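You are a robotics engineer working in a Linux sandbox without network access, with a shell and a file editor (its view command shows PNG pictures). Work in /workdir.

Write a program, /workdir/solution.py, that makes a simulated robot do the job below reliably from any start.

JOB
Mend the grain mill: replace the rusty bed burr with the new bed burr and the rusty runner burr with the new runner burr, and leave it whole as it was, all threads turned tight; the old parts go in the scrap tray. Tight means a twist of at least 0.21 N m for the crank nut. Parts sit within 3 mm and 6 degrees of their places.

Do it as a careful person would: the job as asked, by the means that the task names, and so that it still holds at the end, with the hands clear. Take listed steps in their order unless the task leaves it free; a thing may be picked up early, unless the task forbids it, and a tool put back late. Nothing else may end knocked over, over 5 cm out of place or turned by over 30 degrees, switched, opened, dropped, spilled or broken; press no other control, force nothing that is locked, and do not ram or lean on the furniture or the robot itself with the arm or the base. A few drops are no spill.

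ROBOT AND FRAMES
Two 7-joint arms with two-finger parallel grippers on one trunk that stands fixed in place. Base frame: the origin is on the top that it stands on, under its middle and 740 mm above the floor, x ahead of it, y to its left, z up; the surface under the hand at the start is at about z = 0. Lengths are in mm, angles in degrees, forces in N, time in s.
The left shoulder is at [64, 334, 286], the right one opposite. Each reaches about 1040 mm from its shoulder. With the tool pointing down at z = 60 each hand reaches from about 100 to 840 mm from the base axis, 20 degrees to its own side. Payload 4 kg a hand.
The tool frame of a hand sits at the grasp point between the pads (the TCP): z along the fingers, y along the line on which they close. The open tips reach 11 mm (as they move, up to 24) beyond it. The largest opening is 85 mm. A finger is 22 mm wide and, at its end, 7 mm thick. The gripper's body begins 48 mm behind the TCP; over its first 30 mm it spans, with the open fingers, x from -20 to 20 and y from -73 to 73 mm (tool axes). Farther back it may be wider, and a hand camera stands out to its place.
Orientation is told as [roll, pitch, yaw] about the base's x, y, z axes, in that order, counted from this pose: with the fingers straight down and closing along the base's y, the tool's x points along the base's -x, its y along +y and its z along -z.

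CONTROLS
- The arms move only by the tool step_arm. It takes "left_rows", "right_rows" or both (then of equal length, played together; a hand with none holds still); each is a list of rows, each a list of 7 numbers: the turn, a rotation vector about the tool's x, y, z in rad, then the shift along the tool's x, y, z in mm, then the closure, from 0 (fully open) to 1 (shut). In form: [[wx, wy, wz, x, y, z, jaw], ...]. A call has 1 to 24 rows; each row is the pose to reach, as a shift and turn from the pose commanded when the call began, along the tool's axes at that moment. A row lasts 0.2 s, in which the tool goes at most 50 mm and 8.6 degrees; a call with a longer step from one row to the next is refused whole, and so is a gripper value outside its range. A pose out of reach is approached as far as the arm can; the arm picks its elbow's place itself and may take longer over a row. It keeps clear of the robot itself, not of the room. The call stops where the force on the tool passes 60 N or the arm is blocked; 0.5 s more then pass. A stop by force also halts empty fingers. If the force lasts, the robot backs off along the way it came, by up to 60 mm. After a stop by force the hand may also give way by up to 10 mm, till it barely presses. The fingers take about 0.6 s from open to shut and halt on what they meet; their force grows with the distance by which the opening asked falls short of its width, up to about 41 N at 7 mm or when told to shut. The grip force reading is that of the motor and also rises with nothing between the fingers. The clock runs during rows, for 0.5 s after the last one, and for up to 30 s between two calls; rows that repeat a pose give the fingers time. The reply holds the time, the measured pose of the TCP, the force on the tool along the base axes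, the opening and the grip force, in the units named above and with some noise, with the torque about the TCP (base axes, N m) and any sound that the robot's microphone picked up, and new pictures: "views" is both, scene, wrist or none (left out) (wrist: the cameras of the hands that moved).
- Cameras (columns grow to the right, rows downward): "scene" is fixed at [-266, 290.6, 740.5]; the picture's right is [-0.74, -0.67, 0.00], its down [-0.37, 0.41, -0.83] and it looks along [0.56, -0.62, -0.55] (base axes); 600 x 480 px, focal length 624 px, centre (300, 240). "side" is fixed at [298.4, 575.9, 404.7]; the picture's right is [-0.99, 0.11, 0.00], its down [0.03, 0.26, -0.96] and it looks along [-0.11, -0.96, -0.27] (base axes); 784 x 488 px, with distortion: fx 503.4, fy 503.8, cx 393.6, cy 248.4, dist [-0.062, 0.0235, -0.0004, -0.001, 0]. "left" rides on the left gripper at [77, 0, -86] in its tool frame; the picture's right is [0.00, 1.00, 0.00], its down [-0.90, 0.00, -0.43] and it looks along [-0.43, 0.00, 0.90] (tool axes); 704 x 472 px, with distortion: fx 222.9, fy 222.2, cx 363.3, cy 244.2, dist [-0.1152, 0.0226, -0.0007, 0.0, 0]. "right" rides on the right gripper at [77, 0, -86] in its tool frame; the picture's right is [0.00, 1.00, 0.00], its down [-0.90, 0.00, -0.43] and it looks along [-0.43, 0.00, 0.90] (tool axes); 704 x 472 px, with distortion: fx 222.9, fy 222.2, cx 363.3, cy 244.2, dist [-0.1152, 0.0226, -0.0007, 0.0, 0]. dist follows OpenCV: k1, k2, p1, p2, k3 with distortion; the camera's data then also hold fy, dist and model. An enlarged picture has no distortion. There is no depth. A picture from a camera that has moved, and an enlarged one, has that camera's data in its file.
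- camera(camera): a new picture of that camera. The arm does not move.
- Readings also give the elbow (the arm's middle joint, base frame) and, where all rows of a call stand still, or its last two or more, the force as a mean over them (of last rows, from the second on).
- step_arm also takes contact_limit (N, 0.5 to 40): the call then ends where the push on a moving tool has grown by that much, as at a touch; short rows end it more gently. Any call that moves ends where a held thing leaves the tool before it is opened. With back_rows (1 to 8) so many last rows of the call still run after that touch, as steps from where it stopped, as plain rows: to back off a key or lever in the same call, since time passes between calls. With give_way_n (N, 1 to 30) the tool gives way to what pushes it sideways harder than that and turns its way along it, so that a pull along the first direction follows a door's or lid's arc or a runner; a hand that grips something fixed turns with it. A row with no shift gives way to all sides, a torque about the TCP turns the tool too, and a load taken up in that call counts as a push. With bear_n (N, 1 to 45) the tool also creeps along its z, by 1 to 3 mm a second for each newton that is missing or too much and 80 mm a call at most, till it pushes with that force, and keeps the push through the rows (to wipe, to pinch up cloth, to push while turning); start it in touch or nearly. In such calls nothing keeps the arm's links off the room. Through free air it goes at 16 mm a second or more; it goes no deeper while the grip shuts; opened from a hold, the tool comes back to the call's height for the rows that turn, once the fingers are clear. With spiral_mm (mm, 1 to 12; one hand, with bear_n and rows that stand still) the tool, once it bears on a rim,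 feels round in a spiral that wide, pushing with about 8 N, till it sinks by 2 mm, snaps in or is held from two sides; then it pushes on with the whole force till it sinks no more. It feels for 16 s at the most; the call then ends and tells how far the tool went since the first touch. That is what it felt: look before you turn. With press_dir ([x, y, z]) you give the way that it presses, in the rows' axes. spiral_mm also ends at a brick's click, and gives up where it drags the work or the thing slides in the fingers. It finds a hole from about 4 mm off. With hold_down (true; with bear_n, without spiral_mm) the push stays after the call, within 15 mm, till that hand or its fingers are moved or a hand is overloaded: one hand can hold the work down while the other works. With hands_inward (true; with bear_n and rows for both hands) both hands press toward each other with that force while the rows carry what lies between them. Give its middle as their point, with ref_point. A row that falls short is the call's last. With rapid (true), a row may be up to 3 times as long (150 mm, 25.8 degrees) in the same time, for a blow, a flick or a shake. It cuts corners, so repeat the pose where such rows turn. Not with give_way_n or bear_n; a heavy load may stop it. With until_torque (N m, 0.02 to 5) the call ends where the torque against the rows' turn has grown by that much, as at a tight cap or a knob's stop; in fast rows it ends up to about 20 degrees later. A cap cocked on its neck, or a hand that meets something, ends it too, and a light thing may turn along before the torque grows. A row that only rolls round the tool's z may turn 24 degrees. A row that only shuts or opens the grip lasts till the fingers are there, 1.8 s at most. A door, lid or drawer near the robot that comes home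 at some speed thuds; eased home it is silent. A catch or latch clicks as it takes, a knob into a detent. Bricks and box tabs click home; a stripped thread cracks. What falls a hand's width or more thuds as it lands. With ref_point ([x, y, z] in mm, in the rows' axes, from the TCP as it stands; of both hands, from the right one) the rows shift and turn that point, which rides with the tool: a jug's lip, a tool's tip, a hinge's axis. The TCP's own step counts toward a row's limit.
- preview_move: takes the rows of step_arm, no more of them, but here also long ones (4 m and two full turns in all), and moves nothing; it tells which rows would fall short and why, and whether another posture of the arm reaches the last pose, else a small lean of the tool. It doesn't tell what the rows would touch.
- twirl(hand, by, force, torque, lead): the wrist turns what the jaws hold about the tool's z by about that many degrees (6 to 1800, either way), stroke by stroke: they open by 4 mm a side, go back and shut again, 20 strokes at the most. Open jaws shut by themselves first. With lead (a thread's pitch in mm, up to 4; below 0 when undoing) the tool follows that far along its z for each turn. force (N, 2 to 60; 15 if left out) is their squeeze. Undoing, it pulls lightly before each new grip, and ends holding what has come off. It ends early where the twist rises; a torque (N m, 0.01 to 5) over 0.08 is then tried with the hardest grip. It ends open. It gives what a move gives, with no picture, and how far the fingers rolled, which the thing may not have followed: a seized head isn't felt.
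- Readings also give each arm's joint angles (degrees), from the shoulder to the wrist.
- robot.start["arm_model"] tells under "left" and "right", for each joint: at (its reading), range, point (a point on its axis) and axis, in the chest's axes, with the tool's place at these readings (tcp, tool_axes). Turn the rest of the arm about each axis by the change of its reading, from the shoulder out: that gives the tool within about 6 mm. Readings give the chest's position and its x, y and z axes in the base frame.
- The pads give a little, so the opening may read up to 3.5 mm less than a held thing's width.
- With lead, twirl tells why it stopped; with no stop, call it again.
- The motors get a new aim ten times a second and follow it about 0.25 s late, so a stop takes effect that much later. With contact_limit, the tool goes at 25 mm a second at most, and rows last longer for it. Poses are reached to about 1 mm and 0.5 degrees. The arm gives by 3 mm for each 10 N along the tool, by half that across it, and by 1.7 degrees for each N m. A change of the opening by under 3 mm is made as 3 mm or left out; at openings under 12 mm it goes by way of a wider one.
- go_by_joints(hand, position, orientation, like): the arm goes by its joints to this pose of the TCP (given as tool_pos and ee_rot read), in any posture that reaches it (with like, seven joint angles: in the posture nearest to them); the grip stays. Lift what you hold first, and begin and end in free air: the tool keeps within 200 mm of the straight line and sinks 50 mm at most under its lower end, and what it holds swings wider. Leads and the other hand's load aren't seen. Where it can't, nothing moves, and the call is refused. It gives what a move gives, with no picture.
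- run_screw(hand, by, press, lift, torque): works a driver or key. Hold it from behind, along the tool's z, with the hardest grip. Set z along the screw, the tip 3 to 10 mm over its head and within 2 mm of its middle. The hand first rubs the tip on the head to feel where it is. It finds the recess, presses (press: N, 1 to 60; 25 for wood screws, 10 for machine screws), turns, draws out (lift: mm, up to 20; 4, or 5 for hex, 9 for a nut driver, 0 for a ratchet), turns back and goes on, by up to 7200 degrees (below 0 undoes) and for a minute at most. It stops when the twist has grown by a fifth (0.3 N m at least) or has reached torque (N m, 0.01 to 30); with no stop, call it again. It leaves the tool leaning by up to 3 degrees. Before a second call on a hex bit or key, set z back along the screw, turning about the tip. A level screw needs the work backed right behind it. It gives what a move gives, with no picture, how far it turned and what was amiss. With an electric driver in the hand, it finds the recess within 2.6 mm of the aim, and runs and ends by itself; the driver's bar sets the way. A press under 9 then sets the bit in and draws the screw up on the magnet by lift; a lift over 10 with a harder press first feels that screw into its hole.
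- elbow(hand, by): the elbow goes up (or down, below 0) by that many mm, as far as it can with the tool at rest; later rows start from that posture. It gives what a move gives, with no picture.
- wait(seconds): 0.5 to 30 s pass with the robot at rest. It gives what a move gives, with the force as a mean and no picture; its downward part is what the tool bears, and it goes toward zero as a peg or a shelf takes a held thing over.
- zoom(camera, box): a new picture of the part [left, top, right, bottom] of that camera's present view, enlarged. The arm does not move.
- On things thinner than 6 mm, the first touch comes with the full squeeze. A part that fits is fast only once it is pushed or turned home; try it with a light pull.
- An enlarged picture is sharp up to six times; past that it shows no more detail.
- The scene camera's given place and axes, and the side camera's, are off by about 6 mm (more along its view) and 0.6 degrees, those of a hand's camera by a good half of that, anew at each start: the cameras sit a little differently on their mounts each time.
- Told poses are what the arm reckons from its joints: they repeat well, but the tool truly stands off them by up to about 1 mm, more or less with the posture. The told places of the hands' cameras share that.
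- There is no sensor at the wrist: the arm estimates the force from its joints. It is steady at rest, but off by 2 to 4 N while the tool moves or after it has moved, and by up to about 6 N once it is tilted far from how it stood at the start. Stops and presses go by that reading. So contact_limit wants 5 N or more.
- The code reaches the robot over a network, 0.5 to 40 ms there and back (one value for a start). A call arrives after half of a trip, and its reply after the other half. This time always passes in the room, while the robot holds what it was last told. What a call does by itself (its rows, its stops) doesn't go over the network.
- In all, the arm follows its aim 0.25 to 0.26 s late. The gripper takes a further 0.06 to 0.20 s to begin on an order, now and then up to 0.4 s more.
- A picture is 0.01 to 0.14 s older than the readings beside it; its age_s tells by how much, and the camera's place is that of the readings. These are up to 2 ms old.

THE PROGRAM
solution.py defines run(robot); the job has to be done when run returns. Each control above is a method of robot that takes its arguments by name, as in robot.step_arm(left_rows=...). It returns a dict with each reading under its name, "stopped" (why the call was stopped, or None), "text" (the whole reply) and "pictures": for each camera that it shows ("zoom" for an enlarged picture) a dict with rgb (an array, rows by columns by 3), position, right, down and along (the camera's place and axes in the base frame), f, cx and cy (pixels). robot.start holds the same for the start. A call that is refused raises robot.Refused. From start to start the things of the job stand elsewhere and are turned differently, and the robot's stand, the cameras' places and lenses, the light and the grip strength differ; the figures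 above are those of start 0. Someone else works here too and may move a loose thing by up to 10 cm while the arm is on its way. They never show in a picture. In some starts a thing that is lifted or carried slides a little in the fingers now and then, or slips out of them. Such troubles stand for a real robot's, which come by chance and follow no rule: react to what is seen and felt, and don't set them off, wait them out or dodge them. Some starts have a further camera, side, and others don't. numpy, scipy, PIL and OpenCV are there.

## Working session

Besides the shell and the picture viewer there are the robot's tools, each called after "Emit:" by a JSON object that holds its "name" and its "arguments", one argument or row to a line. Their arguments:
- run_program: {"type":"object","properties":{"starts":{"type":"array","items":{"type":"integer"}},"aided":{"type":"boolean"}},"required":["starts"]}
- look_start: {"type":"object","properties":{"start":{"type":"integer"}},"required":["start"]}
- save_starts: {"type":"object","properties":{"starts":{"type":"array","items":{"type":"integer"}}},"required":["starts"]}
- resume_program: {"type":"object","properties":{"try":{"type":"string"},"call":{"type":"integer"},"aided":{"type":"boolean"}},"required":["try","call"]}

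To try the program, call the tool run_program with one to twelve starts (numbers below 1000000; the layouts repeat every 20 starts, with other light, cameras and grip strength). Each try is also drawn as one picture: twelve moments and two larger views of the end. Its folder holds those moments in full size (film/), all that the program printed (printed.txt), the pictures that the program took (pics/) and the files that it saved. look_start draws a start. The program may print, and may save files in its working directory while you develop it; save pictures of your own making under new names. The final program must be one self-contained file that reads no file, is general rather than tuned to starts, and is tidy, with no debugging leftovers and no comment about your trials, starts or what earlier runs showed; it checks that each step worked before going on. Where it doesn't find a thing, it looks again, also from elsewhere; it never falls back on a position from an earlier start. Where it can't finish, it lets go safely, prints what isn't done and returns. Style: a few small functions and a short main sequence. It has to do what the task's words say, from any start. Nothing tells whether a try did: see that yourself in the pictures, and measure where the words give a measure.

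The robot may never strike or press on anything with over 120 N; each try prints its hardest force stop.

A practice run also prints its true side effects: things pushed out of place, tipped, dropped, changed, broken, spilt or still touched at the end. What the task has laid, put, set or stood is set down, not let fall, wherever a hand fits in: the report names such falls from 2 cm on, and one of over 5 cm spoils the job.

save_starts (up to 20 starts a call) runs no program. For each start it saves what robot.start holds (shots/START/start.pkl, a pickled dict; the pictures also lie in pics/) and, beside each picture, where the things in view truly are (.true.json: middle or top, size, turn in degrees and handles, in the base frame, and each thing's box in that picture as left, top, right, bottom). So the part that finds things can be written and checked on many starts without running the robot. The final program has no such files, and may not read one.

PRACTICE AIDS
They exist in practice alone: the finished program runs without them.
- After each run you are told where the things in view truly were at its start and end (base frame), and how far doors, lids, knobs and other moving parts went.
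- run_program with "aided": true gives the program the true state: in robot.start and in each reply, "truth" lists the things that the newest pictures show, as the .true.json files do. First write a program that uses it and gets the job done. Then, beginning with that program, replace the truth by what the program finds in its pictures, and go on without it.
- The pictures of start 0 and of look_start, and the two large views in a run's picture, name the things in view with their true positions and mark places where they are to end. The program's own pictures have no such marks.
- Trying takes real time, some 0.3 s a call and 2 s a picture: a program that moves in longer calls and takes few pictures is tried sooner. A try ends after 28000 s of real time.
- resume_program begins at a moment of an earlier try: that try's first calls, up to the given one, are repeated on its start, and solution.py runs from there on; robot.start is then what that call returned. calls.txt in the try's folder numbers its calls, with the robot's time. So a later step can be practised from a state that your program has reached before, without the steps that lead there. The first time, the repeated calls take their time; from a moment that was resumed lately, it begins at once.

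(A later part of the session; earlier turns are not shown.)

```bash
cd /workdir && cat src/c_fit.py src/d_parts.py src/e_arm.py
```

```text
# ---------------------------------------------------------------- fitting outlines
# An outline has a row for each point on an edge: the point, the edge's direction and the normals
# of the two faces that meet there. The point shows if one of those is turned to the camera.

def circle(radius, z, face=1, side=0, count=40):
    out = np.array([unit(a) for a in np.arange(count) * 360 / count])
    return np.hstack([out * radius + z * UP, np.cross(UP, out), np.tile(face * UP, (count, 1)), side * out])


def line(start, end, face=1, side=(0, 0, 0), count=10):
    way = np.subtract(end, start)
    return np.array([[*(start + way * k), *(way / np.linalg.norm(way)), *(face * UP), *side]
                     for k in np.linspace(0.08, 0.92, count)])


def box(length, width, z, face=1, count=10):
    corners = np.array([[1, 1, 1], [-1, 1, 1], [-1, -1, 1], [1, -1, 1]]) * [length / 2, width / 2, z]
    return np.vstack([line(corners[i - 1], corners[i], face, count=count) for i in range(4)])


def carried(poses, points):
    """The points as each of the poses places them."""
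    return points @ poses[:, :3, :3].transpose(0, 2, 1) + poses[:, None, :3, 3]


def in_batches(function, poses):
    return np.hstack([function(some) for some in np.array_split(poses, len(poses) // 400 + 1)])


def edge_meter(view, near, blur):
    """A function that tells how well points with directions lie on the picture's edges, for many poses."""
    sigma = max(blur * view.scale(near), 0.8)
    image = cv2.GaussianBlur(np.log(view.rgb + 25), (0, 0), sigma)
    gx, gy = (cv2.Sobel(image, -1, *d, scale=sigma / 8) for d in ((1, 0), (0, 1)))
    tensor = np.dstack([(gx * gx).sum(2), (gx * gy).sum(2), (gy * gy).sum(2)])

    def meter(poses, points, ways):
        pixels, ahead = (view.project(carried(poses, some)).astype(np.float32) for some in (points, points + ways))
        tx, ty = (ahead - pixels).transpose(2, 0, 1)
        xx, xy, yy = view.sample(tensor, pixels).transpose(2, 0, 1) / (tx * tx + ty * ty + 1e-9)
        across = np.sqrt(np.maximum(ty * ty * xx - 2 * tx * ty * xy + tx * tx * yy, 0))
        along = np.sqrt(np.maximum(tx * tx * xx + 2 * tx * ty * xy + ty * ty * yy, 0))
        return np.maximum(across - along, 0) / (across + 0.08)
    return meter


def eyes_of(view, poses):
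    """The camera's place in the frame of each pose."""
    return np.einsum("kij,ki->kj", poses[:, :3, :3], view.position - poses[:, :3, 3])


def showing(outline, eyes):
    points, _, *normals = np.split(outline, 4, axis=1)
    return np.any([eyes @ normal.T > (points * normal).sum(1) for normal in normals], 0)


def on_edges(view, outline, poses, blur):
    """How well an outline lies on the picture's edges at each pose, from 0 to 1."""
    meter = edge_meter(view, poses[0, :3, 3], blur)

    def mean(some):
        shown = showing(outline, eyes_of(view, some))
        return (meter(some, outline[:, :3], outline[:, 3:6]) * shown).sum(1) / np.maximum(shown.sum(1), 1)
    return in_batches(mean, poses)


def varied(poses, changes, pivot=np.zeros(3)):
    """Poses shifted (first three columns) and turned (last three) about a point of their own frame."""
    changes = np.array(changes, float)
    result = np.broadcast_to(poses, (len(changes), 4, 4)).copy()
    middles = carried(result, pivot[None])[:, 0] + changes[:, :3]
    result[:, :3, :3] = Rotation.from_rotvec(np.radians(changes[:, 3:])).as_matrix() @ result[:, :3, :3]
    result[:, :3, 3] = middles - result[:, :3, :3] @ pivot
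    return result


def fit(view, outline, guess, span=10.0, turn=0.0):
    """Slide an outline over the picture, within span and turn of the guess: its score and pose."""
    rough = max(span / 12, 0.3)
    for blur, reach, swing in ((rough, span, turn), (0.4, 1.5 * rough, turn), (0.18, 0.5, min(turn, 3)),
                               (0.18, 0.12, min(turn, 0.6))):
        steps = np.linspace(-reach, reach, 25 if reach == span else 9)
        yaws = np.linspace(-swing, swing, 31 if swing > 3 else 9 if swing else 1)
        poses = varied(guess, [[x, y, 0, 0, 0, yaw] for x in steps for y in steps for yaw in yaws])
        scores = on_edges(view, outline, poses, blur)
        guess = poses[scores.argmax()]
    return float(scores.max()), guess


# ---------------------------------------------------------------- fitting a part in any attitude

def all_edges(part, eyes):
    """A part's outline and the contours of its round walls, for many eyes: points, directions and which show."""
    x, radius, z = np.array([(x, radius * side, z) for x, radius, low, high in part.walls
                             for z in np.arange(low + 1.5, high, 4) for side in (-1, 1)]).T
    axis, outline = np.c_[x, 0 * x, z], part.outline[::2]
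    out = np.cross(UP, eyes[:, None] - axis)
    contours = axis + out * (radius / np.linalg.norm(out, axis=2))[..., None]
    points = np.hstack([np.broadcast_to(outline[:, :3], (len(eyes), len(outline), 3)), contours])
    _, widest, low, high = part.walls[0]
    share = ((low + high) / 2 - points[..., 2:]) / (eyes[:, None, 2:] - points[..., 2:])
    hidden = (share[..., 0] > 0) & (np.linalg.norm((points + share * (eyes[:, None] - points))[..., :2], axis=2) < widest - 1)
    shown = np.hstack([showing(outline, eyes), np.ones(contours.shape[:2], bool)]) & ~hidden
    return points, np.vstack([outline[:, 3:6], np.tile(UP, (len(axis), 1))]), shown


def stands_out(view, part, poses, step):
    """How much more of the part's colour lies just inside its silhouette than just outside it."""
    ray = poses[:, :3, 3].mean(0) - view.position
    ways = np.cross(ray, unit(np.arange(0, 360, 22.5)).T @ view.axes.T)
    ways /= np.linalg.norm(ways, axis=1, keepdims=True)
    points = carried(poses, part.shell[::2])
    rim = np.take_along_axis(points, (points @ ways.T).argmax(1)[..., None], 1)
    return (view.shows(part.colour, rim - step * ways) - view.shows(part.colour, rim + step * ways)).mean(1)


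def weigh(views, part, poses, blur):
    """For each pose, how well its edges and colour match the pictures, and the share of its edges that shows."""
    def evidence(view, meter, some):
        points, ways, shown = all_edges(part, eyes_of(view, some))
        edges = (meter(some, points, ways) * shown).sum(1) / shown.sum(1)
        score = edges * (1 + view.shows(part.colour, carried(some, part.core)).mean(1)) / 2
        if part.colour != "steel":      # steel mirrors the colour of the table
            score += (stands_out(view, part, some, 1.5 + blur) - 0.3) / 5
        return score, shown.mean(1)
    near = poses[:, :3, 3].mean(0)
    return np.mean([in_batches(partial(evidence, view, edge_meter(view, near, blur)), poses) for view in views], 0)


def evolve(views, part, poses, freedom, random):
    """Keep the best poses and vary them ever less, till one is left."""
    for blur, keep, brood in ((3, 200, 1), (2.5, 100, 20), (1.8, 40, 30), (1.2, 16, 60), (0.8, 8, 100), (0.5, 4, 150),
                              (0.4, 1, 200)):
        changes = random.normal(size=(len(poses), brood, 6)) * blur * np.array(freedom)
        changes *= random.uniform(size=(1, brood, 1)) * (np.arange(brood) > 0)[:, None]
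        poses = varied(np.repeat(poses, brood, 0), changes.reshape(-1, 6), part.middle)
        scores, shown = weigh(views, part, poses, blur)
        sunk = np.maximum(-carried(poses, part.shell[::3])[..., 2].min(1) - 2 * blur, 0)
        worth = ((scores - 0.08 - sunk / 50) * np.sqrt(shown)).reshape(-1, brood)
        best = np.argsort(-worth.max(1))[:keep]
        poses = poses[best * brood + worth[best].argmax(1)]
    return poses[0]


def verdict(views, part, where):
    """How well all pictures agree with a pose if each may be a little off: its worth, its score and the pose."""
    steps = np.linspace(-2.5, 2.5, 11)
    poses = varied(where, [[x, y, 0, 0, 0, 0] for x in steps for y in steps])
    scores, shown = np.array([weigh([view], part, poses, 0.35).max(1) for view in views]).T
    score = float(np.exp(np.log(np.maximum(scores, 0.02)).mean()))
    return (score - 0.08) * np.sqrt(shown.mean()), score, where


def resting_poses(part, point, floor, random, count=9000):
    """Random poses near a point, in which a part rests on a floor with a face of its hull."""
    hull = ConvexHull(part.shell)
    corners = hull.points[hull.simplices]
    areas = np.linalg.norm(np.cross(corners[:, 1] - corners[:, 0], corners[:, 2] - corners[:, 0]), axis=1)
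    faces = hull.equations[random.choice(len(areas), count, p=areas / areas.sum())]
    faces[::4] = [0, 0, -1, 0]
    poses = np.tile(np.eye(4), (count, 1, 1))
    angles = [-bearing(faces.T), 180 - np.degrees(np.arccos(np.clip(faces[:, 2], -1, 1))), random.uniform(0, 360, count)]
    poses[:, :3, :3] = Rotation.from_euler("zyz", np.transpose(angles), degrees=True).as_matrix()
    poses[:, :3, 3] = point + random.normal(size=(count, 3)) * 11 - poses[:, :3, :3] @ part.middle
    poses[:, 2, 3] = floor - faces[:, 3]
    return poses


def fit_freely(views, part, point, floor):
    """Fit a part near a point to several pictures, resting either way round or else leaning: its score and pose."""
    random, sliding, tipping = np.random.default_rng(0), (1.5, 1.5, 0, 0, 0, 5), (1.2, 1.2, 1.2, 3, 3, 3)
    poses = resting_poses(part, point, floor, random)
    first = evolve(views, part, poses, sliding, random)
    second = evolve(views, part, poses[poses[:, :3, 2] @ first[:3, 2] < 0.5], sliding, random)
    resting = max((verdict(views, part, where) for where in (first, second)), key=lambda found: found[0])
    poses[::6] = resting[2]
    poses = varied(poses, random.normal(size=(len(poses), 6)) * [4, 4, 7, 20, 20, 10] + [0, 0, 5, 0, 0, 0], part.middle)
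    leaning = verdict(views, part, evolve(views, part, poses, tipping, random))
    _FREE[:] = [verdict(views, part, first), verdict(views, part, second), leaning]  # DEV
    LOG("free fits", *["%.3f %.2f %s" % (*f[:2], P(f[2])) for f in _FREE])  # DEV
    return (leaning if leaning[0] > 1.15 * resting[0] else resting)[1:]
# ---------------------------------------------------------------- the things

@dataclass(eq=False)
class Handle:
    """A cylinder of a part that the fingers can take."""
    width: float
    tip_z: float        # height of the fingertips over its foot
    foot: np.ndarray = field(default_factory=lambda: np.eye(4))
    headings: tuple = tuple(range(0, 360, 10))
    tilts: tuple = tuple(range(-117, 118, 9))
    slant: float = 27   # the tilt from which on the fingertips reach past its axis

    def grips(self, **choice):
        """Tool poses on it, in the part's frame, for all or the chosen headings and tilts."""
        found, tip = [], finger_reach(self.width)
        for tilt in choice.get("tilts", self.tilts):
            tool = tool_pose([0, 0, 0], 0, tilt)
            on_axis = apply(tool, np.array([-np.clip(tilt / 9, -7, 7), 0, tip - max(abs(tilt) - self.slant, 0) / 9]))
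            lowest = apply(tool, np.array([[-11, 0, tip], [11, 0, tip]]))[:, 2].min()
            found.append(shifted(tool, [-on_axis[0], -on_axis[1], self.tip_z - lowest]))
        turns = np.array([self.foot @ pose([0, 0, 0], heading) for heading in choice.get("headings", self.headings)])
        return (turns[:, None] @ found).reshape(-1, 4, 4)


@dataclass(eq=False)
class Part:
    name: str
    colour: str
    seat_z: float       # height of its underside in the mill
    handles: list       # the first is the one to mount it by
    tilts: tuple        # of the hand that mounts it; a tilt lets the spindle pass the palm
    period: float       # the turn after which it looks the same, 0 if it is round
    solids: list        # upright prisms round it: x, half length, radius, height
    walls: list         # its round walls, the widest first: x, radius, bottom, top
    outline: np.ndarray
    pose: np.ndarray = None
    missing: bool = False   # then pose is only where it was last believed to be
    yaw: float = 0.0        # of its seat

    @property
    def height(self):
        return max(solid[3] for solid in self.solids)

    @property
    def radius(self):
        return self.solids[0][2]

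    @property
    def middle(self):
        return self.solids[0][3] / 2 * UP

    @cached_property
    def core(self):
        """Points inside it."""
        return np.array([[x + a * np.cos(k), 0, height * (k % 3 + 1) / 4] + 0.7 * radius * unit(15 * k)
                         for x, a, radius, height in self.solids[:2] for k in range(24)])

    @cached_property
    def shell(self):
        """Its outermost points."""
        rims = [circle(radius, z, count=24)[:, :3] + [x, 0, 0] for x, radius, *ends in self.walls for z in ends]
        points = np.vstack([self.outline[:, :3], *rims])
        return points[ConvexHull(points).vertices]

    def balls(self, where):
        """Balls that cover it at a pose: x, y, z, radius and the half height that it fills when upright."""
        found = []
        for x, a, radius, height in self.solids:
            half = height / (2 + 2 * int(height / radius / 1.2))
            for u, z in product(np.linspace(-a, a, a // 7 + 1), np.arange(half, height, 2 * half)):
                found.append((*apply(where, np.array([x + u, 0, z])), np.hypot(radius, half), half))
        return np.array(found)

    def hull(self, where):
        return apply(where, self.shell)

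    def underside(self, where):
        return self.hull(where)[:, 2].min()

    def lose(self, where, how):
        self.pose, self.missing = where, True
        raise Failed(f"the {self.name} {how}")


def both_ways(width, tip_z, height):
    return [Handle(width, tip_z), Handle(width, tip_z, pose(height * UP, pitch=180))]


def bed_burr(name, colour):
    outline = np.vstack([circle(28.8, 12, 1, 1), circle(29, 0, -1, 1), box(18.5, 18.5, 12), box(18.5, 18.5, 0, -1)])
    return Part(name, colour, 92, both_ways(58, 1.2, 12), (27,), 90, [(0, 0, 29, 12)], [(0, 29, 0, 12)], outline)


def runner_burr(name, colour):
    outline = np.vstack([circle(28.6, 12, 1, 1), circle(29, 0, -1, 1, 20), circle(10, 58, 1, 1, 20), box(14, 14, 68),
                         circle(4.4, 68, count=20), circle(4.4, 0, -1, count=10)])
    return Part(name, colour, 104, [Handle(20, 31), Handle(58, -2)], (38, 20, 0), 90, [(0, 0, 29, 12), (0, 0, 10, 68)],
                [(0, 29, 0, 12), (0, 10, 14, 58)], outline)


def mill_hopper():
    outline = np.vstack([circle(28.5, 77.7, 1, 1), circle(25.7, 77.7), circle(39, 0, -1, 1)])
    walls = [(0, 36, 4, 40), (0, 26.5, 49, 73)]
    return Part("hopper", "green", PLATE_Z, [Handle(57, 58)], (0,), 0, [(0, 0, 39, 77)], walls, outline)


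def mill_crank():
    faces = [[circle(15, z, face, face < 0), box(14.5, 14.5, z, face)] for z, face in ((12, 1), (0, -1))]
    bar = [line([18, 8 * side, z], [x, 6.3 * side, z], face, (0, side * (face < 0), 0))
           for side in (-1, 1) for x, z, face in ((72, 7.5, 1), (92, 3.5, -1))]
    handles = [Handle(30, 2, headings=(-10, 0, 10), tilts=(0, 14, 28)),
               Handle(30, 2, headings=(165, 180, 195), tilts=(0, -14, -28)), Handle(22, 17, pose([85, 0, 0]), slant=54),
               Handle(22, 8, pose([85, 0, 40], pitch=180), (-10, 0, 10, 170, 180, 190), range(-36, 37, 9)),
               Handle(22, 6, pose([85, 0, 40], pitch=180), (80, 90, 100, 260, 270, 280), (-63, -54, 54, 63))]
    solids = [(0, 0, 15, 12), (45, 33, 8, 8), (85, 0, 11, 40)]
    return Part("crank", "black", 162, handles, (0,), 360, solids, [(0, 15, 0, 12), (85, 11, 18, 38)],
                np.vstack([*faces[0], *faces[1], *bar]))


def crank_nut():
    outline = np.vstack([circle(4.3, 15), circle(14.3, 15), circle(14.3, 4, -1), circle(10, 0, -1), circle(4.3, 0, -1)])
    return Part("crank nut", "brass", 174, both_ways(29, 3.5, 15), (0,), 0, [(0, 0, 14.5, 15)],
                [(0, 14.7, 4, 15), (0, 10, 0, 4)], outline)


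def frame(length, width, band):
    return lambda x, y: strip(-length - band, length + band, 0, width + band)(x, y) & ~strip(-length, length, 0, width)(x, y)


TIP = np.vstack([circle(3, 0), circle(4, -1, count=20)])
TRAY_RIM = box(199, 119, 22, count=20)
DISC_MARKS = [("steel", 12, ring(15, 27), 1), ("steel", 4, ring(34, 44), -1)]
MILL_MARKS = [("green", PLATE_Z, strip(-58, 58, 0, 58), 0.7), ("green", PLATE_Z, frame(68, 68, 20), -0.4),
              ("brass", TIP_Z, ring(5, 12), 0.3)]
TRAY_MARKS = [("steel", 10, strip(-88, 88, 0, 48), 0.7), ("steel", 15, frame(106, 66, 16), -0.7),
              ("wood", 10, strip(-88, 88, 0, 48), -0.3), ("wood", 15, frame(106, 66, 16), 0.3)]
LEAFLET_MARKS = [("paper", 8, strip(4, 16, 0, 205), 0.5), ("paper", 45, strip(30, 36, 0, 205), 0.2),
                 ("wood", 0, strip(-22, -6, 0, 205), 0.3), ("paper", 0, strip(-22, -6, 0, 205), -0.3),
                 ("paper", 8, strip(4, 16, 220, 250), -0.3), ("paper", 45, strip(30, 36, 220, 250), -0.2)]

# Obstacles are upright prisms with rounded corners: x, y, half length, half width, radius, height.
MILL_SOLIDS = [(0, 0, 80, 80, 0, 18), (0, 0, 64, 64, 0, PLATE_Z), (0, 0, 0, 0, 33, 92), (0, 0, 0, 0, 13, 104),
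               (0, 0, 0, 0, 4, TIP_Z)]
TRAY_SOLIDS = [(0, 59, 100, 0, 2, 22), (0, -59, 100, 0, 2, 22), (99, 0, 0, 60, 2, 22), (-99, 0, 0, 60, 2, 22)]
LEAFLET_SOLIDS = [(100 + 9 * k, 0, 100 - 9 * k, 212, 0, 25 * k + 18) for k in range(11)]
TRUNK_SOLIDS = [(60, 330, 0, 0, 50, 999), (60, -330, 0, 0, 50, 999), (0, 0, 0, 0, 48, 110), (-20, 0, 90, 35, 0, 130),
                (-60, 0, 65, 0, 22, 200), (-80, 0, 65, 0, 22, 300), (-100, 0, 65, 0, 22, 999)]


def placed(where, solids):
    """Solids in the base frame: x, y, half length, half width, radius, top, yaw."""
    return [(*apply(where, np.array([x, y, 0.0]))[:2], a, b, radius, where[2, 3] + height, yaw_of(where))
            for x, y, a, b, radius, height in solids]


def bounds(part):
    """A part as obstacles."""
    if lean_of(part.pose) < 10:
        return placed(part.pose, [(x, 0, a, 0, radius, height) for x, a, radius, height in part.solids])
    return [(x, y, 0, 0, radius, z + radius, 0) for x, y, z, radius, _ in part.balls(part.pose)]


def beside(points, obstacles):
    """Level distance from each point to each obstacle, below 0 inside it."""
    x, y, a, b, radius, _, yaw = np.array(obstacles, np.float32).T
    dx, dy = points[..., :1] - x, points[..., 1:2] - y
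    c, s = np.cos(np.radians(yaw)), np.sin(np.radians(yaw))
    u, v = abs(c * dx + s * dy) - a, abs(c * dy - s * dx) - b
    return np.where(np.minimum(u, v) > 0, np.hypot(u, v), np.maximum(u, v)) - radius


def clearance(tools, balls, obstacles):
    """Least room between the obstacles and balls (x, y, z, radius, half height) that ride with each tool pose."""
    points = carried(tools, balls[:, :3]).astype(np.float32)
    over = points[..., 2:] - balls[:, 4:] - np.array(obstacles)[:, 5]
    return np.maximum(beside(points, obstacles) - balls[:, 3:4], over).min((1, 2))


def finger_reach(width):
    return np.interp(width, [17, 29, 42, 59, 72, 85], [24.7, 24, 22.6, 19.6, 16, 11])


def hand_balls(width):
    """The hand and wrist as balls in the tool frame; the first is the camera."""
    tip, half = finger_reach(width), width / 2
    balls = [(77, 0, -100, 28), (0, 0, -62, 20), (0, 0, -100, 42), (0, 0, -135, 42)]
    balls += [(0, 0, z, 48) for z in range(-170, -330, -38)]
    for side in (-1, 1):
        balls += [(x, side * (half + 4), tip - back, 4) for x in (-7, 7) for back in (4, 15, 27)]
        balls += [(0, side * (half + 12), tip - 42, 13), (0, side * (half / 2 + 32), -62, 20), (45, side * 20, -160, 32)]
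    return np.array([(*ball, ball[3]) for ball in balls], float)
# ---------------------------------------------------------------- an arm

TIME_LIMIT = 1800.0
UPPER_ARM, FOREARM, HAND = 420.8, 314.3, 309.5


class Arm:
    def __init__(self, robot, side):
        self.robot, self.side, self.reading = robot, side, robot.start
        self.sign = 1 if side == "left" else -1
        self.shoulder = np.array([*robot.start["arm_model"][side]["point"][0][:2], 0]) + robot.start["chest position"]
        self.mount = np.zeros(6)
        self.opening = 85.0
        self.part, self.hold = None, None   # what it holds, and its pose in the tool frame
        self.width = 0.0                    # of that part between the fingers
        self.parked = self.slipped = False
        self.refused = []                   # tool poses that it could not get to
        self.start_tool, self.lens = self.tool, robot.start["pictures"][side]
        self.tint = tint_of(self.lens)

    def read(self, name):
        return np.array(self.reading[f"{self.side}_{name}"], float)

    @property
    def tool(self):
        roll, tilt, yaw = self.read("ee_rot")
        return tool_pose(self.read("tool_pos"), yaw + 180, tilt, roll)

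    def call(self, control, **arguments):
        """Run a control that moves the arm; tells whether it was stopped early."""
        try:
            self.reading = getattr(self.robot, control)(**arguments)
        except self.robot.Refused as refusal:
            raise Failed(f"the {self.side} arm refused a move: {refusal}") from refusal
        LOGCALL(self, control, arguments)  # DEV
        if self.part and not self.feels(self.width):
            part, self.part, self.slipped = self.part, None, True
            part.lose(self.tool @ self.hold, "slipped in the fingers")
        return bool(self.reading["stopped"])

    def feels(self, width):
        return abs(self.read("grip_width") - width + 1) < 3.5 and self.read("finger_force") > 10

    def rows(self, tools):
        steps = np.linalg.inv(self.tool) @ np.array(tools)
        turns = Rotation.from_matrix(steps[:, :3, :3]).as_rotvec()
        return [[*map(float, turn), *map(float, step[:3, 3]), 1 - self.opening / 85] for turn, step in zip(turns, steps)]

    def step(self, rows, **options):
        return self.call("step_arm", **{f"{self.side}_rows": rows}, **options)

    def polar(self, tool):
        heading, tilt, roll = tool_angles(tool)
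        offset = tool[:3, 3] - self.shoulder
        return np.array([bearing(offset), np.hypot(*offset[:2]), tool[2, 3], wrap(heading - bearing(offset)), tilt, roll])

    def from_polar(self, azimuth, radius, z, turn=0.0, tilt=0.0, roll=0.0):
        return tool_pose(self.shoulder * [1, 1, 0] + radius * unit(azimuth) + z * UP, azimuth + turn, tilt, roll)

    def path(self, corners, stride, swing=7.6):
        """Poses through the corners, on arcs round the shoulder and never twisting the wrist past its back."""
        poses = []
        for start, end in zip(corners, corners[1:]):
            a, b = self.polar(start), self.polar(end)
            d = b - a
            length = np.linalg.norm([np.radians(d[0]) * max(a[1], b[1]), d[1], d[2]])
            count = int(max(length / stride, np.hypot(abs(d[0] + d[3]) + abs(d[5]), d[4]) / swing)) + 1
            poses += [self.from_polar(*(a + d * k / count)) for k in range(1, count + 1)]
        return poses

    def move(self, *corners, stride=40.0, **options):
        """Go through the corners; tells whether the hand was stopped or fell short."""
        poses = self.path([self.tool, *[corner for corner in corners for _ in range(2)][:-1]], stride)
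        for first in range(0, len(poses), 22):
            some = poses[first:first + 22]
            if self.step(self.rows(some), **options) or np.linalg.norm((self.tool - some[-1])[:3, 3]) > 8:
                return True
        return False

    def settle(self, tool):
        """Take out what is left of the way to a pose."""
        if np.linalg.norm(self.tool[:3, 3] - tool[:3, 3]) > 1.3:
            self.move(tool, stride=10)

    def rise(self, by, stride=20.0):
        return self.move(shifted(self.tool, by * UP), stride=stride)

    def grip(self, opening):
        self.opening = float(np.clip(opening, 0, 85))
        self.step([[0, 0, 0, 0, 0, 0, 1 - self.opening / 85]] * 2)

    def reach(self, tools):
        """Margin of each tool pose to the ends of the arm's reach, to its easy turns and to the mast."""
        wrists = tools[:, :3, 3] - HAND * tools[:, :3, 2] - self.shoulder
        distance, azimuth = np.linalg.norm(wrists, axis=1), bearing(wrists.T)
        sag = np.arccos(np.clip((distance ** 2 + FOREARM ** 2 - UPPER_ARM ** 2) / (2 * distance * FOREARM), -1, 1))
        slope = np.arcsin(wrists[:, 2] / distance) - sag
        forearms = np.cos(slope) * unit(azimuth) + np.outer(UP, np.sin(slope))
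        forearms = np.einsum("ik,kij->jk", forearms, tools[:, :3, :3])
        bend, twist = np.degrees(np.arccos(np.clip(forearms[2], -1, 1))), bearing(forearms)
        turn = wrap(bearing(tools[:, :3, 0].T) - azimuth)
        past_mast = np.where(-self.sign * wrists[:, 1] > 300, 45 + wrists[:, 0] * 330 / (abs(wrists[:, 1]) + 1), 99)
        level = np.minimum(400 * (0.42 - abs(tools[:, 2, 1])), 600 * (-0.12 - tools[:, 2, 2]))
        return np.min([distance - 258, 716 - distance, 125 - abs(turn), 150 - abs(twist), 4 * (bend - 8), 3 * (118 - bend),
                       past_mast, level], 0) / 2

    def trust(self, tools):
        """Near 0 for tool poses like one that it could not get to, else 1."""
        return np.prod([np.ones(tools.shape[:-2]), *(1 - likeness(tools, tool) for tool in self.refused)], 0)

    def can_follow(self, *corners):
        paths = (self.path([self.tool, *corners], stride, stride / 4) for stride in (120, 180, 270, 400, 999))
        rows = self.rows(next(path for path in paths if len(path) <= 24))
        try:
            answer = self.robot.preview_move(**{f"{self.side}_rows": rows})["text"]
        except self.robot.Refused as refusal:
            answer = str(refusal)
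        LOGPIC(self, {}), LOG("preview", len(rows), answer[:300])  # DEV
        return "every row is in reach" in answer

    def unfold(self, azimuth, radius, z):
        """Go high over the table, with the elbow up and the wrist untwisted."""
        self.refused.clear()
        self.call("go_by_joints", hand=self.side, position=self.from_polar(azimuth, radius, z)[:3, 3].tolist(),
                  orientation=[0, 0, float(wrap(azimuth + 180))], like=[-self.sign * azimuth, 0, 0, 90, 0, 90, 0])

    def straighten(self):
        """Rise from where it is stuck and unfold there."""
        azimuth, radius, z = self.polar(self.tool)[:3]
        self.rise(max(330 - z, 1))
        self.unfold(np.clip(azimuth, -75, 75), np.clip(radius, 300, 420), 400)

    def view(self, picture):
        return View({**picture, "rgb": (picture["rgb"] / self.tint).astype(np.float32)}, self.mount)

    def look(self):
        reply = self.robot.camera(camera=self.side)
        LOGPIC(self, reply)  # DEV
        return self.view(reply["pictures"][self.side])

    def zoom(self, points, margin):
        """An enlarged picture of these points, or None if they are out of view."""
        moved, lens = self.tool @ np.linalg.inv(self.start_tool), self.lens
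        axes = {key: moved[:3, :3] @ lens[key] for key in ("right", "down", "along")}
        view = View({**lens, **axes, "position": apply(moved, np.array(lens["position"]))}, self.mount)
        pixels, pad = view.project(points), margin * view.scale(points.mean(0))
        low = np.maximum(pixels.min(0) - pad, 0)
        high = np.minimum(pixels.max(0) + pad, np.array(view.rgb.shape[1::-1]) - 1)
        if pad < 0 or (high - low).min() < 8:
            return None
        reply = self.robot.zoom(camera=self.side, box=[int(v) for v in (*low, *high)])
        LOGPIC(self, reply)  # DEV
        return self.view(reply["pictures"]["zoom"])
```

```bash
cd /workdir && cat src/f_bench.py
```

```text
# ---------------------------------------------------------------- the bench

@dataclass
class Bench:
    """What is known of the table and the things on it."""
    left: Arm
    right: Arm
    nut: Part = field(default_factory=crank_nut)
    crank: Part = field(default_factory=mill_crank)
    hopper: Part = field(default_factory=mill_hopper)
    old_runner: Part = field(default_factory=lambda: runner_burr("rusty runner burr", "rust"))
    old_bed: Part = field(default_factory=lambda: bed_burr("rusty bed burr", "rust"))
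    new_runner: Part = field(default_factory=lambda: runner_burr("new runner burr", "steel"))
    new_bed: Part = field(default_factory=lambda: bed_burr("new bed burr", "steel"))
    mill: np.ndarray = None
    tray: np.ndarray = None
    bare: np.ndarray = None                         # map of where the table is known to be free
    others: list = field(default_factory=list)      # obstacles that the job has no use for

    @property
    def parts(self):
        return [self.nut, self.crank, self.hopper, self.old_runner, self.old_bed, self.new_runner, self.new_bed]

    def seat(self, part):
        return pose(self.mill[:3, 3] + part.seat_z * UP, part.yaw)

    def on_spindle(self, where):
        return gap(where, self.mill) < 6 and lean_of(where) < 7

    def central(self, poses):
        """Less for places far from the mill, from which a part might roll off the table."""
        return np.interp([gap(where, self.mill) for where in poses], [300, 600], [1, 0.35])[:, None]

    def fixtures(self):
        return placed(np.eye(4), TRUNK_SOLIDS) + self.others

    def obstacles(self, but=None):
        found = self.fixtures() + placed(self.mill, MILL_SOLIDS)
        found += placed(self.tray, TRAY_SOLIDS) if self.tray is not None else []
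        known = [part for part in self.parts if part.pose is not None and not part.missing and part is not but]
        return found + [solid for part in known for solid in bounds(part)]

    def comfort(self, arm, part, width, tools, floor=0.0):
        """How well each tool pose suits taking or leaving a part that rests at this height; 0 if it does not."""
        balls, result = hand_balls(width + 16), np.zeros(len(tools))
        lowest = (tools[:, 2, :3] @ balls[:, :3].T + tools[:, 2, 3:] - balls[:, 3]).min(1) - floor
        fine = np.flatnonzero((lowest > 0.3) & (abs(tools[:, 2, 1]) < 0.42))
        reach = np.minimum(arm.reach(tools[fine]), arm.reach(pose(110 * UP) @ tools[fine]))
        fine, reach = fine[reach > 3], reach[reach > 3]
        solids = [solid for solid in self.obstacles(part) if solid[5] > floor + 1]
        room = in_batches(partial(clearance, balls=balls, obstacles=solids), tools[fine])
        margin = np.min([reach, room, 25 * lowest[fine] - 5], 0)
        result[fine] = (margin > 3) * (np.minimum(margin, 25) + np.minimum(room, 60) / 20 + reach / 30 - 8 * tools[fine, 2, 2])
        return result


def load_balls(arm, tools):
    """The hand and what it holds as balls, for a way through these tool poses."""
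    if not arm.part:
        return hand_balls(arm.opening)
    load = arm.part.balls(arm.hold)
    if max(lean_of(tool @ arm.hold) for tool in tools) > 20:
        load[:, 4] = load[:, 3]
    return np.vstack([hand_balls(arm.width), load])


def detours(arm, target):
    """Lists of poses to go by, with their costs: up, across and down, with the hand leaning or set upright."""
    ends = []
    for end in (arm.polar(arm.tool), arm.polar(target)):
        raised = [(lift, end + [0, 0, lift, 0, 0, 0]) for lift in (0, 20, 50, 90, 140, 200, 270)]
        upright = [(lift + 60, [top, top * [1, 1, 1, 1, 0, 0]]) for lift, top in raised[2::2] if np.hypot(*end[4:]) > 5]
        ends.append([(lift, [top]) for lift, top in raised] + upright)
    for (up, first), (down, last) in product(*ends):
        halfway = (first[-1] + last[-1]) / 2
        for cost, via in ((0, []), (30, [halfway * [1, 0.8, 1, 1, 1, 1]]), (250, [(-55 * arm.sign, 400, 300, halfway[3])])):
            yield up + cost + down, first + via + last[::-1]


def routes(bench, arm, target):
    """Ways to a pose, each with its room and its margin of reach; best first."""
    start, obstacles, found = arm.tool, [], []
    top = shifted(start, 270 * UP)[None]
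    for solid in bench.obstacles(arm.part):
        overlap = max(4 - clearance(top, load_balls(arm, top), [solid])[0], 0)    # that rising would not end
        obstacles.append((*solid[:4], solid[4] - overlap, *solid[5:]))
    if gap(start, target) > 80 or start[:3, 2] @ target[:3, 2] < 0.9:
        obstacles.append((0, 0, 999, 999, 0, 70, 0))    # keep above low things that were not noticed
    for cost, detour in sorted(detours(arm, target), key=lambda way: way[0]):
        corners = [arm.from_polar(*corner) for corner in detour]
        poses = np.array(arm.path([corners[0], *corners], 20.0))
        room = min(clearance(poses, load_balls(arm, corners), obstacles).min(), 20)
        reach = np.clip(arm.reach(poses).min(), -24, 3)
        corners = [corner for corner in corners if min(abs(corner - end).max() for end in (start, target)) > 0.01]
        found.append((room + reach / 2 - cost / 100, corners, room, reach))
        if room == 20 and reach == 3:
            break
    return [route[1:] for route in sorted(found, key=lambda route: -route[0])]


def travel(bench, arm, target):
    if arm.reading["t"] > TIME_LIMIT:
        raise Hopeless("the time is up")
    ways = routes(bench, arm, target)[:20:4]
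    corners = next((corners for corners, room, reach in ways
                    if room > 14 and reach == 3 or room > 0 and arm.can_follow(*corners, target)), ways[0][0])
    LOG("travel room %.0f reach %.0f via" % next(w[1:] for w in ways if w[0] is corners), [round(c[2, 3]) for c in corners])  # DEV
    arm.parked = False
    if arm.move(*corners, target, stride=30.0 if arm.part else 40.0):
        arm.straighten()
        arm.refused.append(target)
        raise Failed(f"the {arm.side} arm was held up on its way")
    if abs(np.sin(np.radians(arm.read("joint angles")[1:3])).prod()) > 0.4:
        arm.call("elbow", hand=arm.side, by=250)


def can_reach(bench, arm, tool):
    """Whether the arm can come down to a tool pose."""
    above = shifted(tool, 90 * UP)
    corners, room, _ = routes(bench, arm, above)[0]
    if room > 0 and arm.can_follow(*corners, above, tool):
        return True
    arm.refused.append(tool)
    return False


def best_in_reach(bench, arm, scores, *tools):
    """Index of the best score whose tool poses the arm can get to, or None."""
    for _ in range(25):
        worth = scores * np.prod([arm.trust(some) for some in tools], 0)
        at = np.unravel_index(worth.argmax(), worth.shape)
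        if worth[at] < 2:
            break
        LOG("try %.1f" % worth[at], *[np.round(arm.polar(some[at])) for some in tools])  # DEV
        if all(can_reach(bench, arm, some[at]) for some in tools):
            return at
    return None


def hover(bench, arm, point, unlike=()):
    """Bring the camera to where it sees a point, from another side than in those views; tells whether it can."""
    ahead, balls, obstacles = bearing(point - arm.shoulder), hand_balls(85), bench.obstacles()
    tools = np.array([pose(point * [1, 1, 0], ahead + turn) @ tool_pose([-back, side, z], 0, tilt)
                      for z in (250, 320, 400) for back, tilt in ((40, 0), (130, 20), (-60, 0), (220, 35))
                      for turn in (0, -45, 45, -85, 85) for side in (0, -140, 140)])
    rays = carried(tools, balls[:1, :3])[:, 0] - point
    rays /= np.linalg.norm(rays, axis=1, keepdims=True)
    lines = point + rays[:, None] * np.arange(50, 200, 15)[:, None]
    hidden = ((beside(lines, obstacles) < 10) & (lines[..., 2:] < np.array(obstacles)[:, 5])).any((1, 2))
    news = [np.linalg.norm(rays - (view.position - point) / np.linalg.norm(view.position - point), axis=1) for view in unlike]
    room = np.minimum(clearance(tools, balls, obstacles), arm.reach(tools))
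    worth = np.minimum(room, 20) + 15 * ~hidden + 20 * np.min([np.full(len(tools), 0.6), *news], 0) - np.arange(len(tools)) / 30
    at = best_in_reach(bench, arm, (room > 8) * worth, tools)
    if at is not None:
        arm.opening = 85.0
        travel(bench, arm, tools[at])
    return at is not None


def park(bench, arm):
    if not arm.parked:
        travel(bench, arm, arm.from_polar(*PARKING[arm.side]))
        arm.unfold(*PARKING[arm.side])
        arm.parked = True


# ---------------------------------------------------------------- the first look round

PARKING = {"left": (45, 300, 450), "right": (-95, 300, 450)}
LOOKOUTS = [(-45, 280, 420), (0, 330, 400), (-70, 480, 400), (-35, 480, 400)]


def find_mill(bench, views):
    for lookout in LOOKOUTS:
        bench.left.unfold(*lookout)
        views.append(bench.left.look())
        score, bench.mill = match(views, MILL_MARKS, range(-45, 45, 9), agree=2)
        LOG("mill %.2f" % score, P(bench.mill))  # DEV
        if score > 0.55:
            return
    raise Failed("the mill was not found")


def calibrate(bench, views):
    """Look at the spindle's tip from several sides to learn both its place and the camera's error."""
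    arm, tip, seen = bench.left, pose(bench.mill[:3, 3] + TIP_Z * UP), []
    outline, ahead = np.vstack([TIP, circle(4.3, 0), circle(14.3, 0)]), bearing(tip[:3, 3] - arm.shoulder)
    for turn, tilt, back, z in ((0, 0, 40, 330), (75, 0, 0, 250), (45, 30, 0, 270), (0, 0, 70, 250), (-75, 0, 0, 250)):
        travel(bench, arm, tool_pose(bench.mill[:3, 3] - back * unit(ahead + turn) + z * UP, ahead + turn, tilt))
        views.append(arm.look())
        view = arm.zoom(tip[None, :3, 3], 32)
        score, found = fit(view, outline, tip, 16)
        if score > 0.25:
            tip = fit(view, TIP, found, 1)[1]
            seen.append((view, view.project(tip[:3, 3])))
        LOG("cal %.2f" % score, P(tip))  # DEV
    if len(seen) < 4:
        raise Failed("the crank nut was not found on the mill")

    def misses(x):
        off = [(View(view.picture, x[:6]).project(x[6:]) - pixel) / view.scale(x[6:]) for view, pixel in seen]
        return np.concatenate([np.ravel(off) / 0.25, x[:3] / 3.5, x[3:6] / 0.35, [(x[8] - TIP_Z) / 0.7]])
    solved = least_squares(misses, np.r_[np.zeros(6), tip[:3, 3]], loss="soft_l1").x
    LOG("calib", np.round(solved, 2), np.round(misses(solved)[:-7] * .25, 2))  # DEV
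    arm.mount, bench.mill[:2, 3] = solved[:6], solved[6:8]


def note_mill(bench, views):
    """Note how the mill and its crank are turned, to put all back that way."""
    yaws = np.arange(-180, 180, 1.0)
    bars = np.array([[bench.mill[:3, 3] + r * unit(yaw) + 169 * UP for r in range(40, 70, 3)] for yaw in yaws])
    dark = sum(view.shows("black", bars).mean(1) for view in views)
    crank_yaw = bearing(sum(unit(yaw) for yaw in yaws[dark > 0.9 * dark.max()]))
    plates = [fit(views[0], box(*size, PLATE_Z, count=20), bench.mill, 2, 12) for size in ((120, 128), (128, 120))]
    bench.mill = pose(bench.mill[:3, 3], yaw_of(max(plates, key=lambda plate: plate[0])[1]))
    LOG("crank yaw %.1f plate %.1f" % (crank_yaw, yaw_of(bench.mill)), [round(p[0], 2) for p in plates])  # DEV
    for part in bench.parts:
        part.yaw = yaw_of(bench.mill) if part in (bench.old_bed, bench.new_bed) else crank_yaw
        if part not in (bench.new_bed, bench.new_runner):
            part.pose = bench.seat(part)


def find_new_burrs(bench, views):
    """The two steel discs, told apart by a close look at one."""
    first = match(views, DISC_MARKS, agree=3)
    second = match(views, DISC_MARKS, allowed=~around(first[1], 50), agree=3)
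    LOG("discs %.2f %.2f" % (first[0], second[0]), P(first[1]), P(second[1]))  # DEV
    burrs = [bench.new_bed, bench.new_runner]
    hover(bench, bench.left, first[1][:3, 3])
    views.append(bench.left.look())
    fits = [sight(bench.left, burr, first[1], 12) for burr in burrs]
    if fits[1][0] > fits[0][0]:
        burrs.reverse(), fits.reverse()
    burrs[0].pose, burrs[0].missing = fits[0][1], fits[0][0] < GOOD_FIT
    burrs[1].pose, burrs[1].missing = second[1], second[0] < 0.6


def note_table(bench, views):
    """Find the tray, the leaflet, the new burrs and whatever else stands on the table."""
    score, tray = match(views, TRAY_MARKS, range(0, 180, 10), agree=2)
    bench.tray = tray if score > 0.75 else None
    LOG("tray %.2f" % score, P(tray))  # DEV
    score, leaflet = match(views, LEAFLET_MARKS, range(-30, 31, 3), agree=2)
    LOG("leaflet %.2f" % score, P(leaflet))  # DEV
    bench.others = placed(leaflet, LEAFLET_SOLIDS) if score > 0.5 else []
    find_new_burrs(bench, views)
    solid = [np.max([cv2.blur(view.plane("wood", z), (3, 3)) for view in views], 0) < 0.6 for z in (0, 25, 50, 75)]
    cells = np.dstack([GRID_X, GRID_Y])
    known = bench.obstacles() + placed(tray, [(0, 0, 100, 60, 0, 0)])
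    unknown = solid[0] & solid[1] & (beside(cells, known).min(2) > 12)
    count, labels = cv2.connectedComponents(cv2.morphologyEx(unknown.astype(np.uint8), cv2.MORPH_OPEN, np.ones((7, 7))))
    for blob in (labels == k for k in range(1, count)):
        middle, radius = cv2.minEnclosingCircle(cells[blob].astype(np.float32))
        if radius < 90 and solid[0][around(pose([*middle, 0]), radius + 25) & ~blob].mean() < 0.35:
            bench.others.append((*middle, 0, 0, radius, 25 * sum(level[blob].mean() > 0.3 for level in solid) + 10, 0))
            LOG("other", np.round(bench.others[-1]))  # DEV
    own = [around(part.pose, 45) for part in (bench.new_bed, bench.new_runner) if not part.missing]
    bench.bare = np.any([~solid[0], *own], 0)
    SAVE("bare.png", bench.bare)  # DEV


def survey(bench):
    views = [arm.view(arm.lens) for arm in (bench.right, bench.left)]
    bench.right.unfold(*PARKING["right"])
    bench.right.parked = True
    find_mill(bench, views)
    calibrate(bench, views)
    views[1:] = [View(view.picture, bench.left.mount) for view in views[1:]]
    note_mill(bench, views[-5:])
    note_table(bench, views)
```

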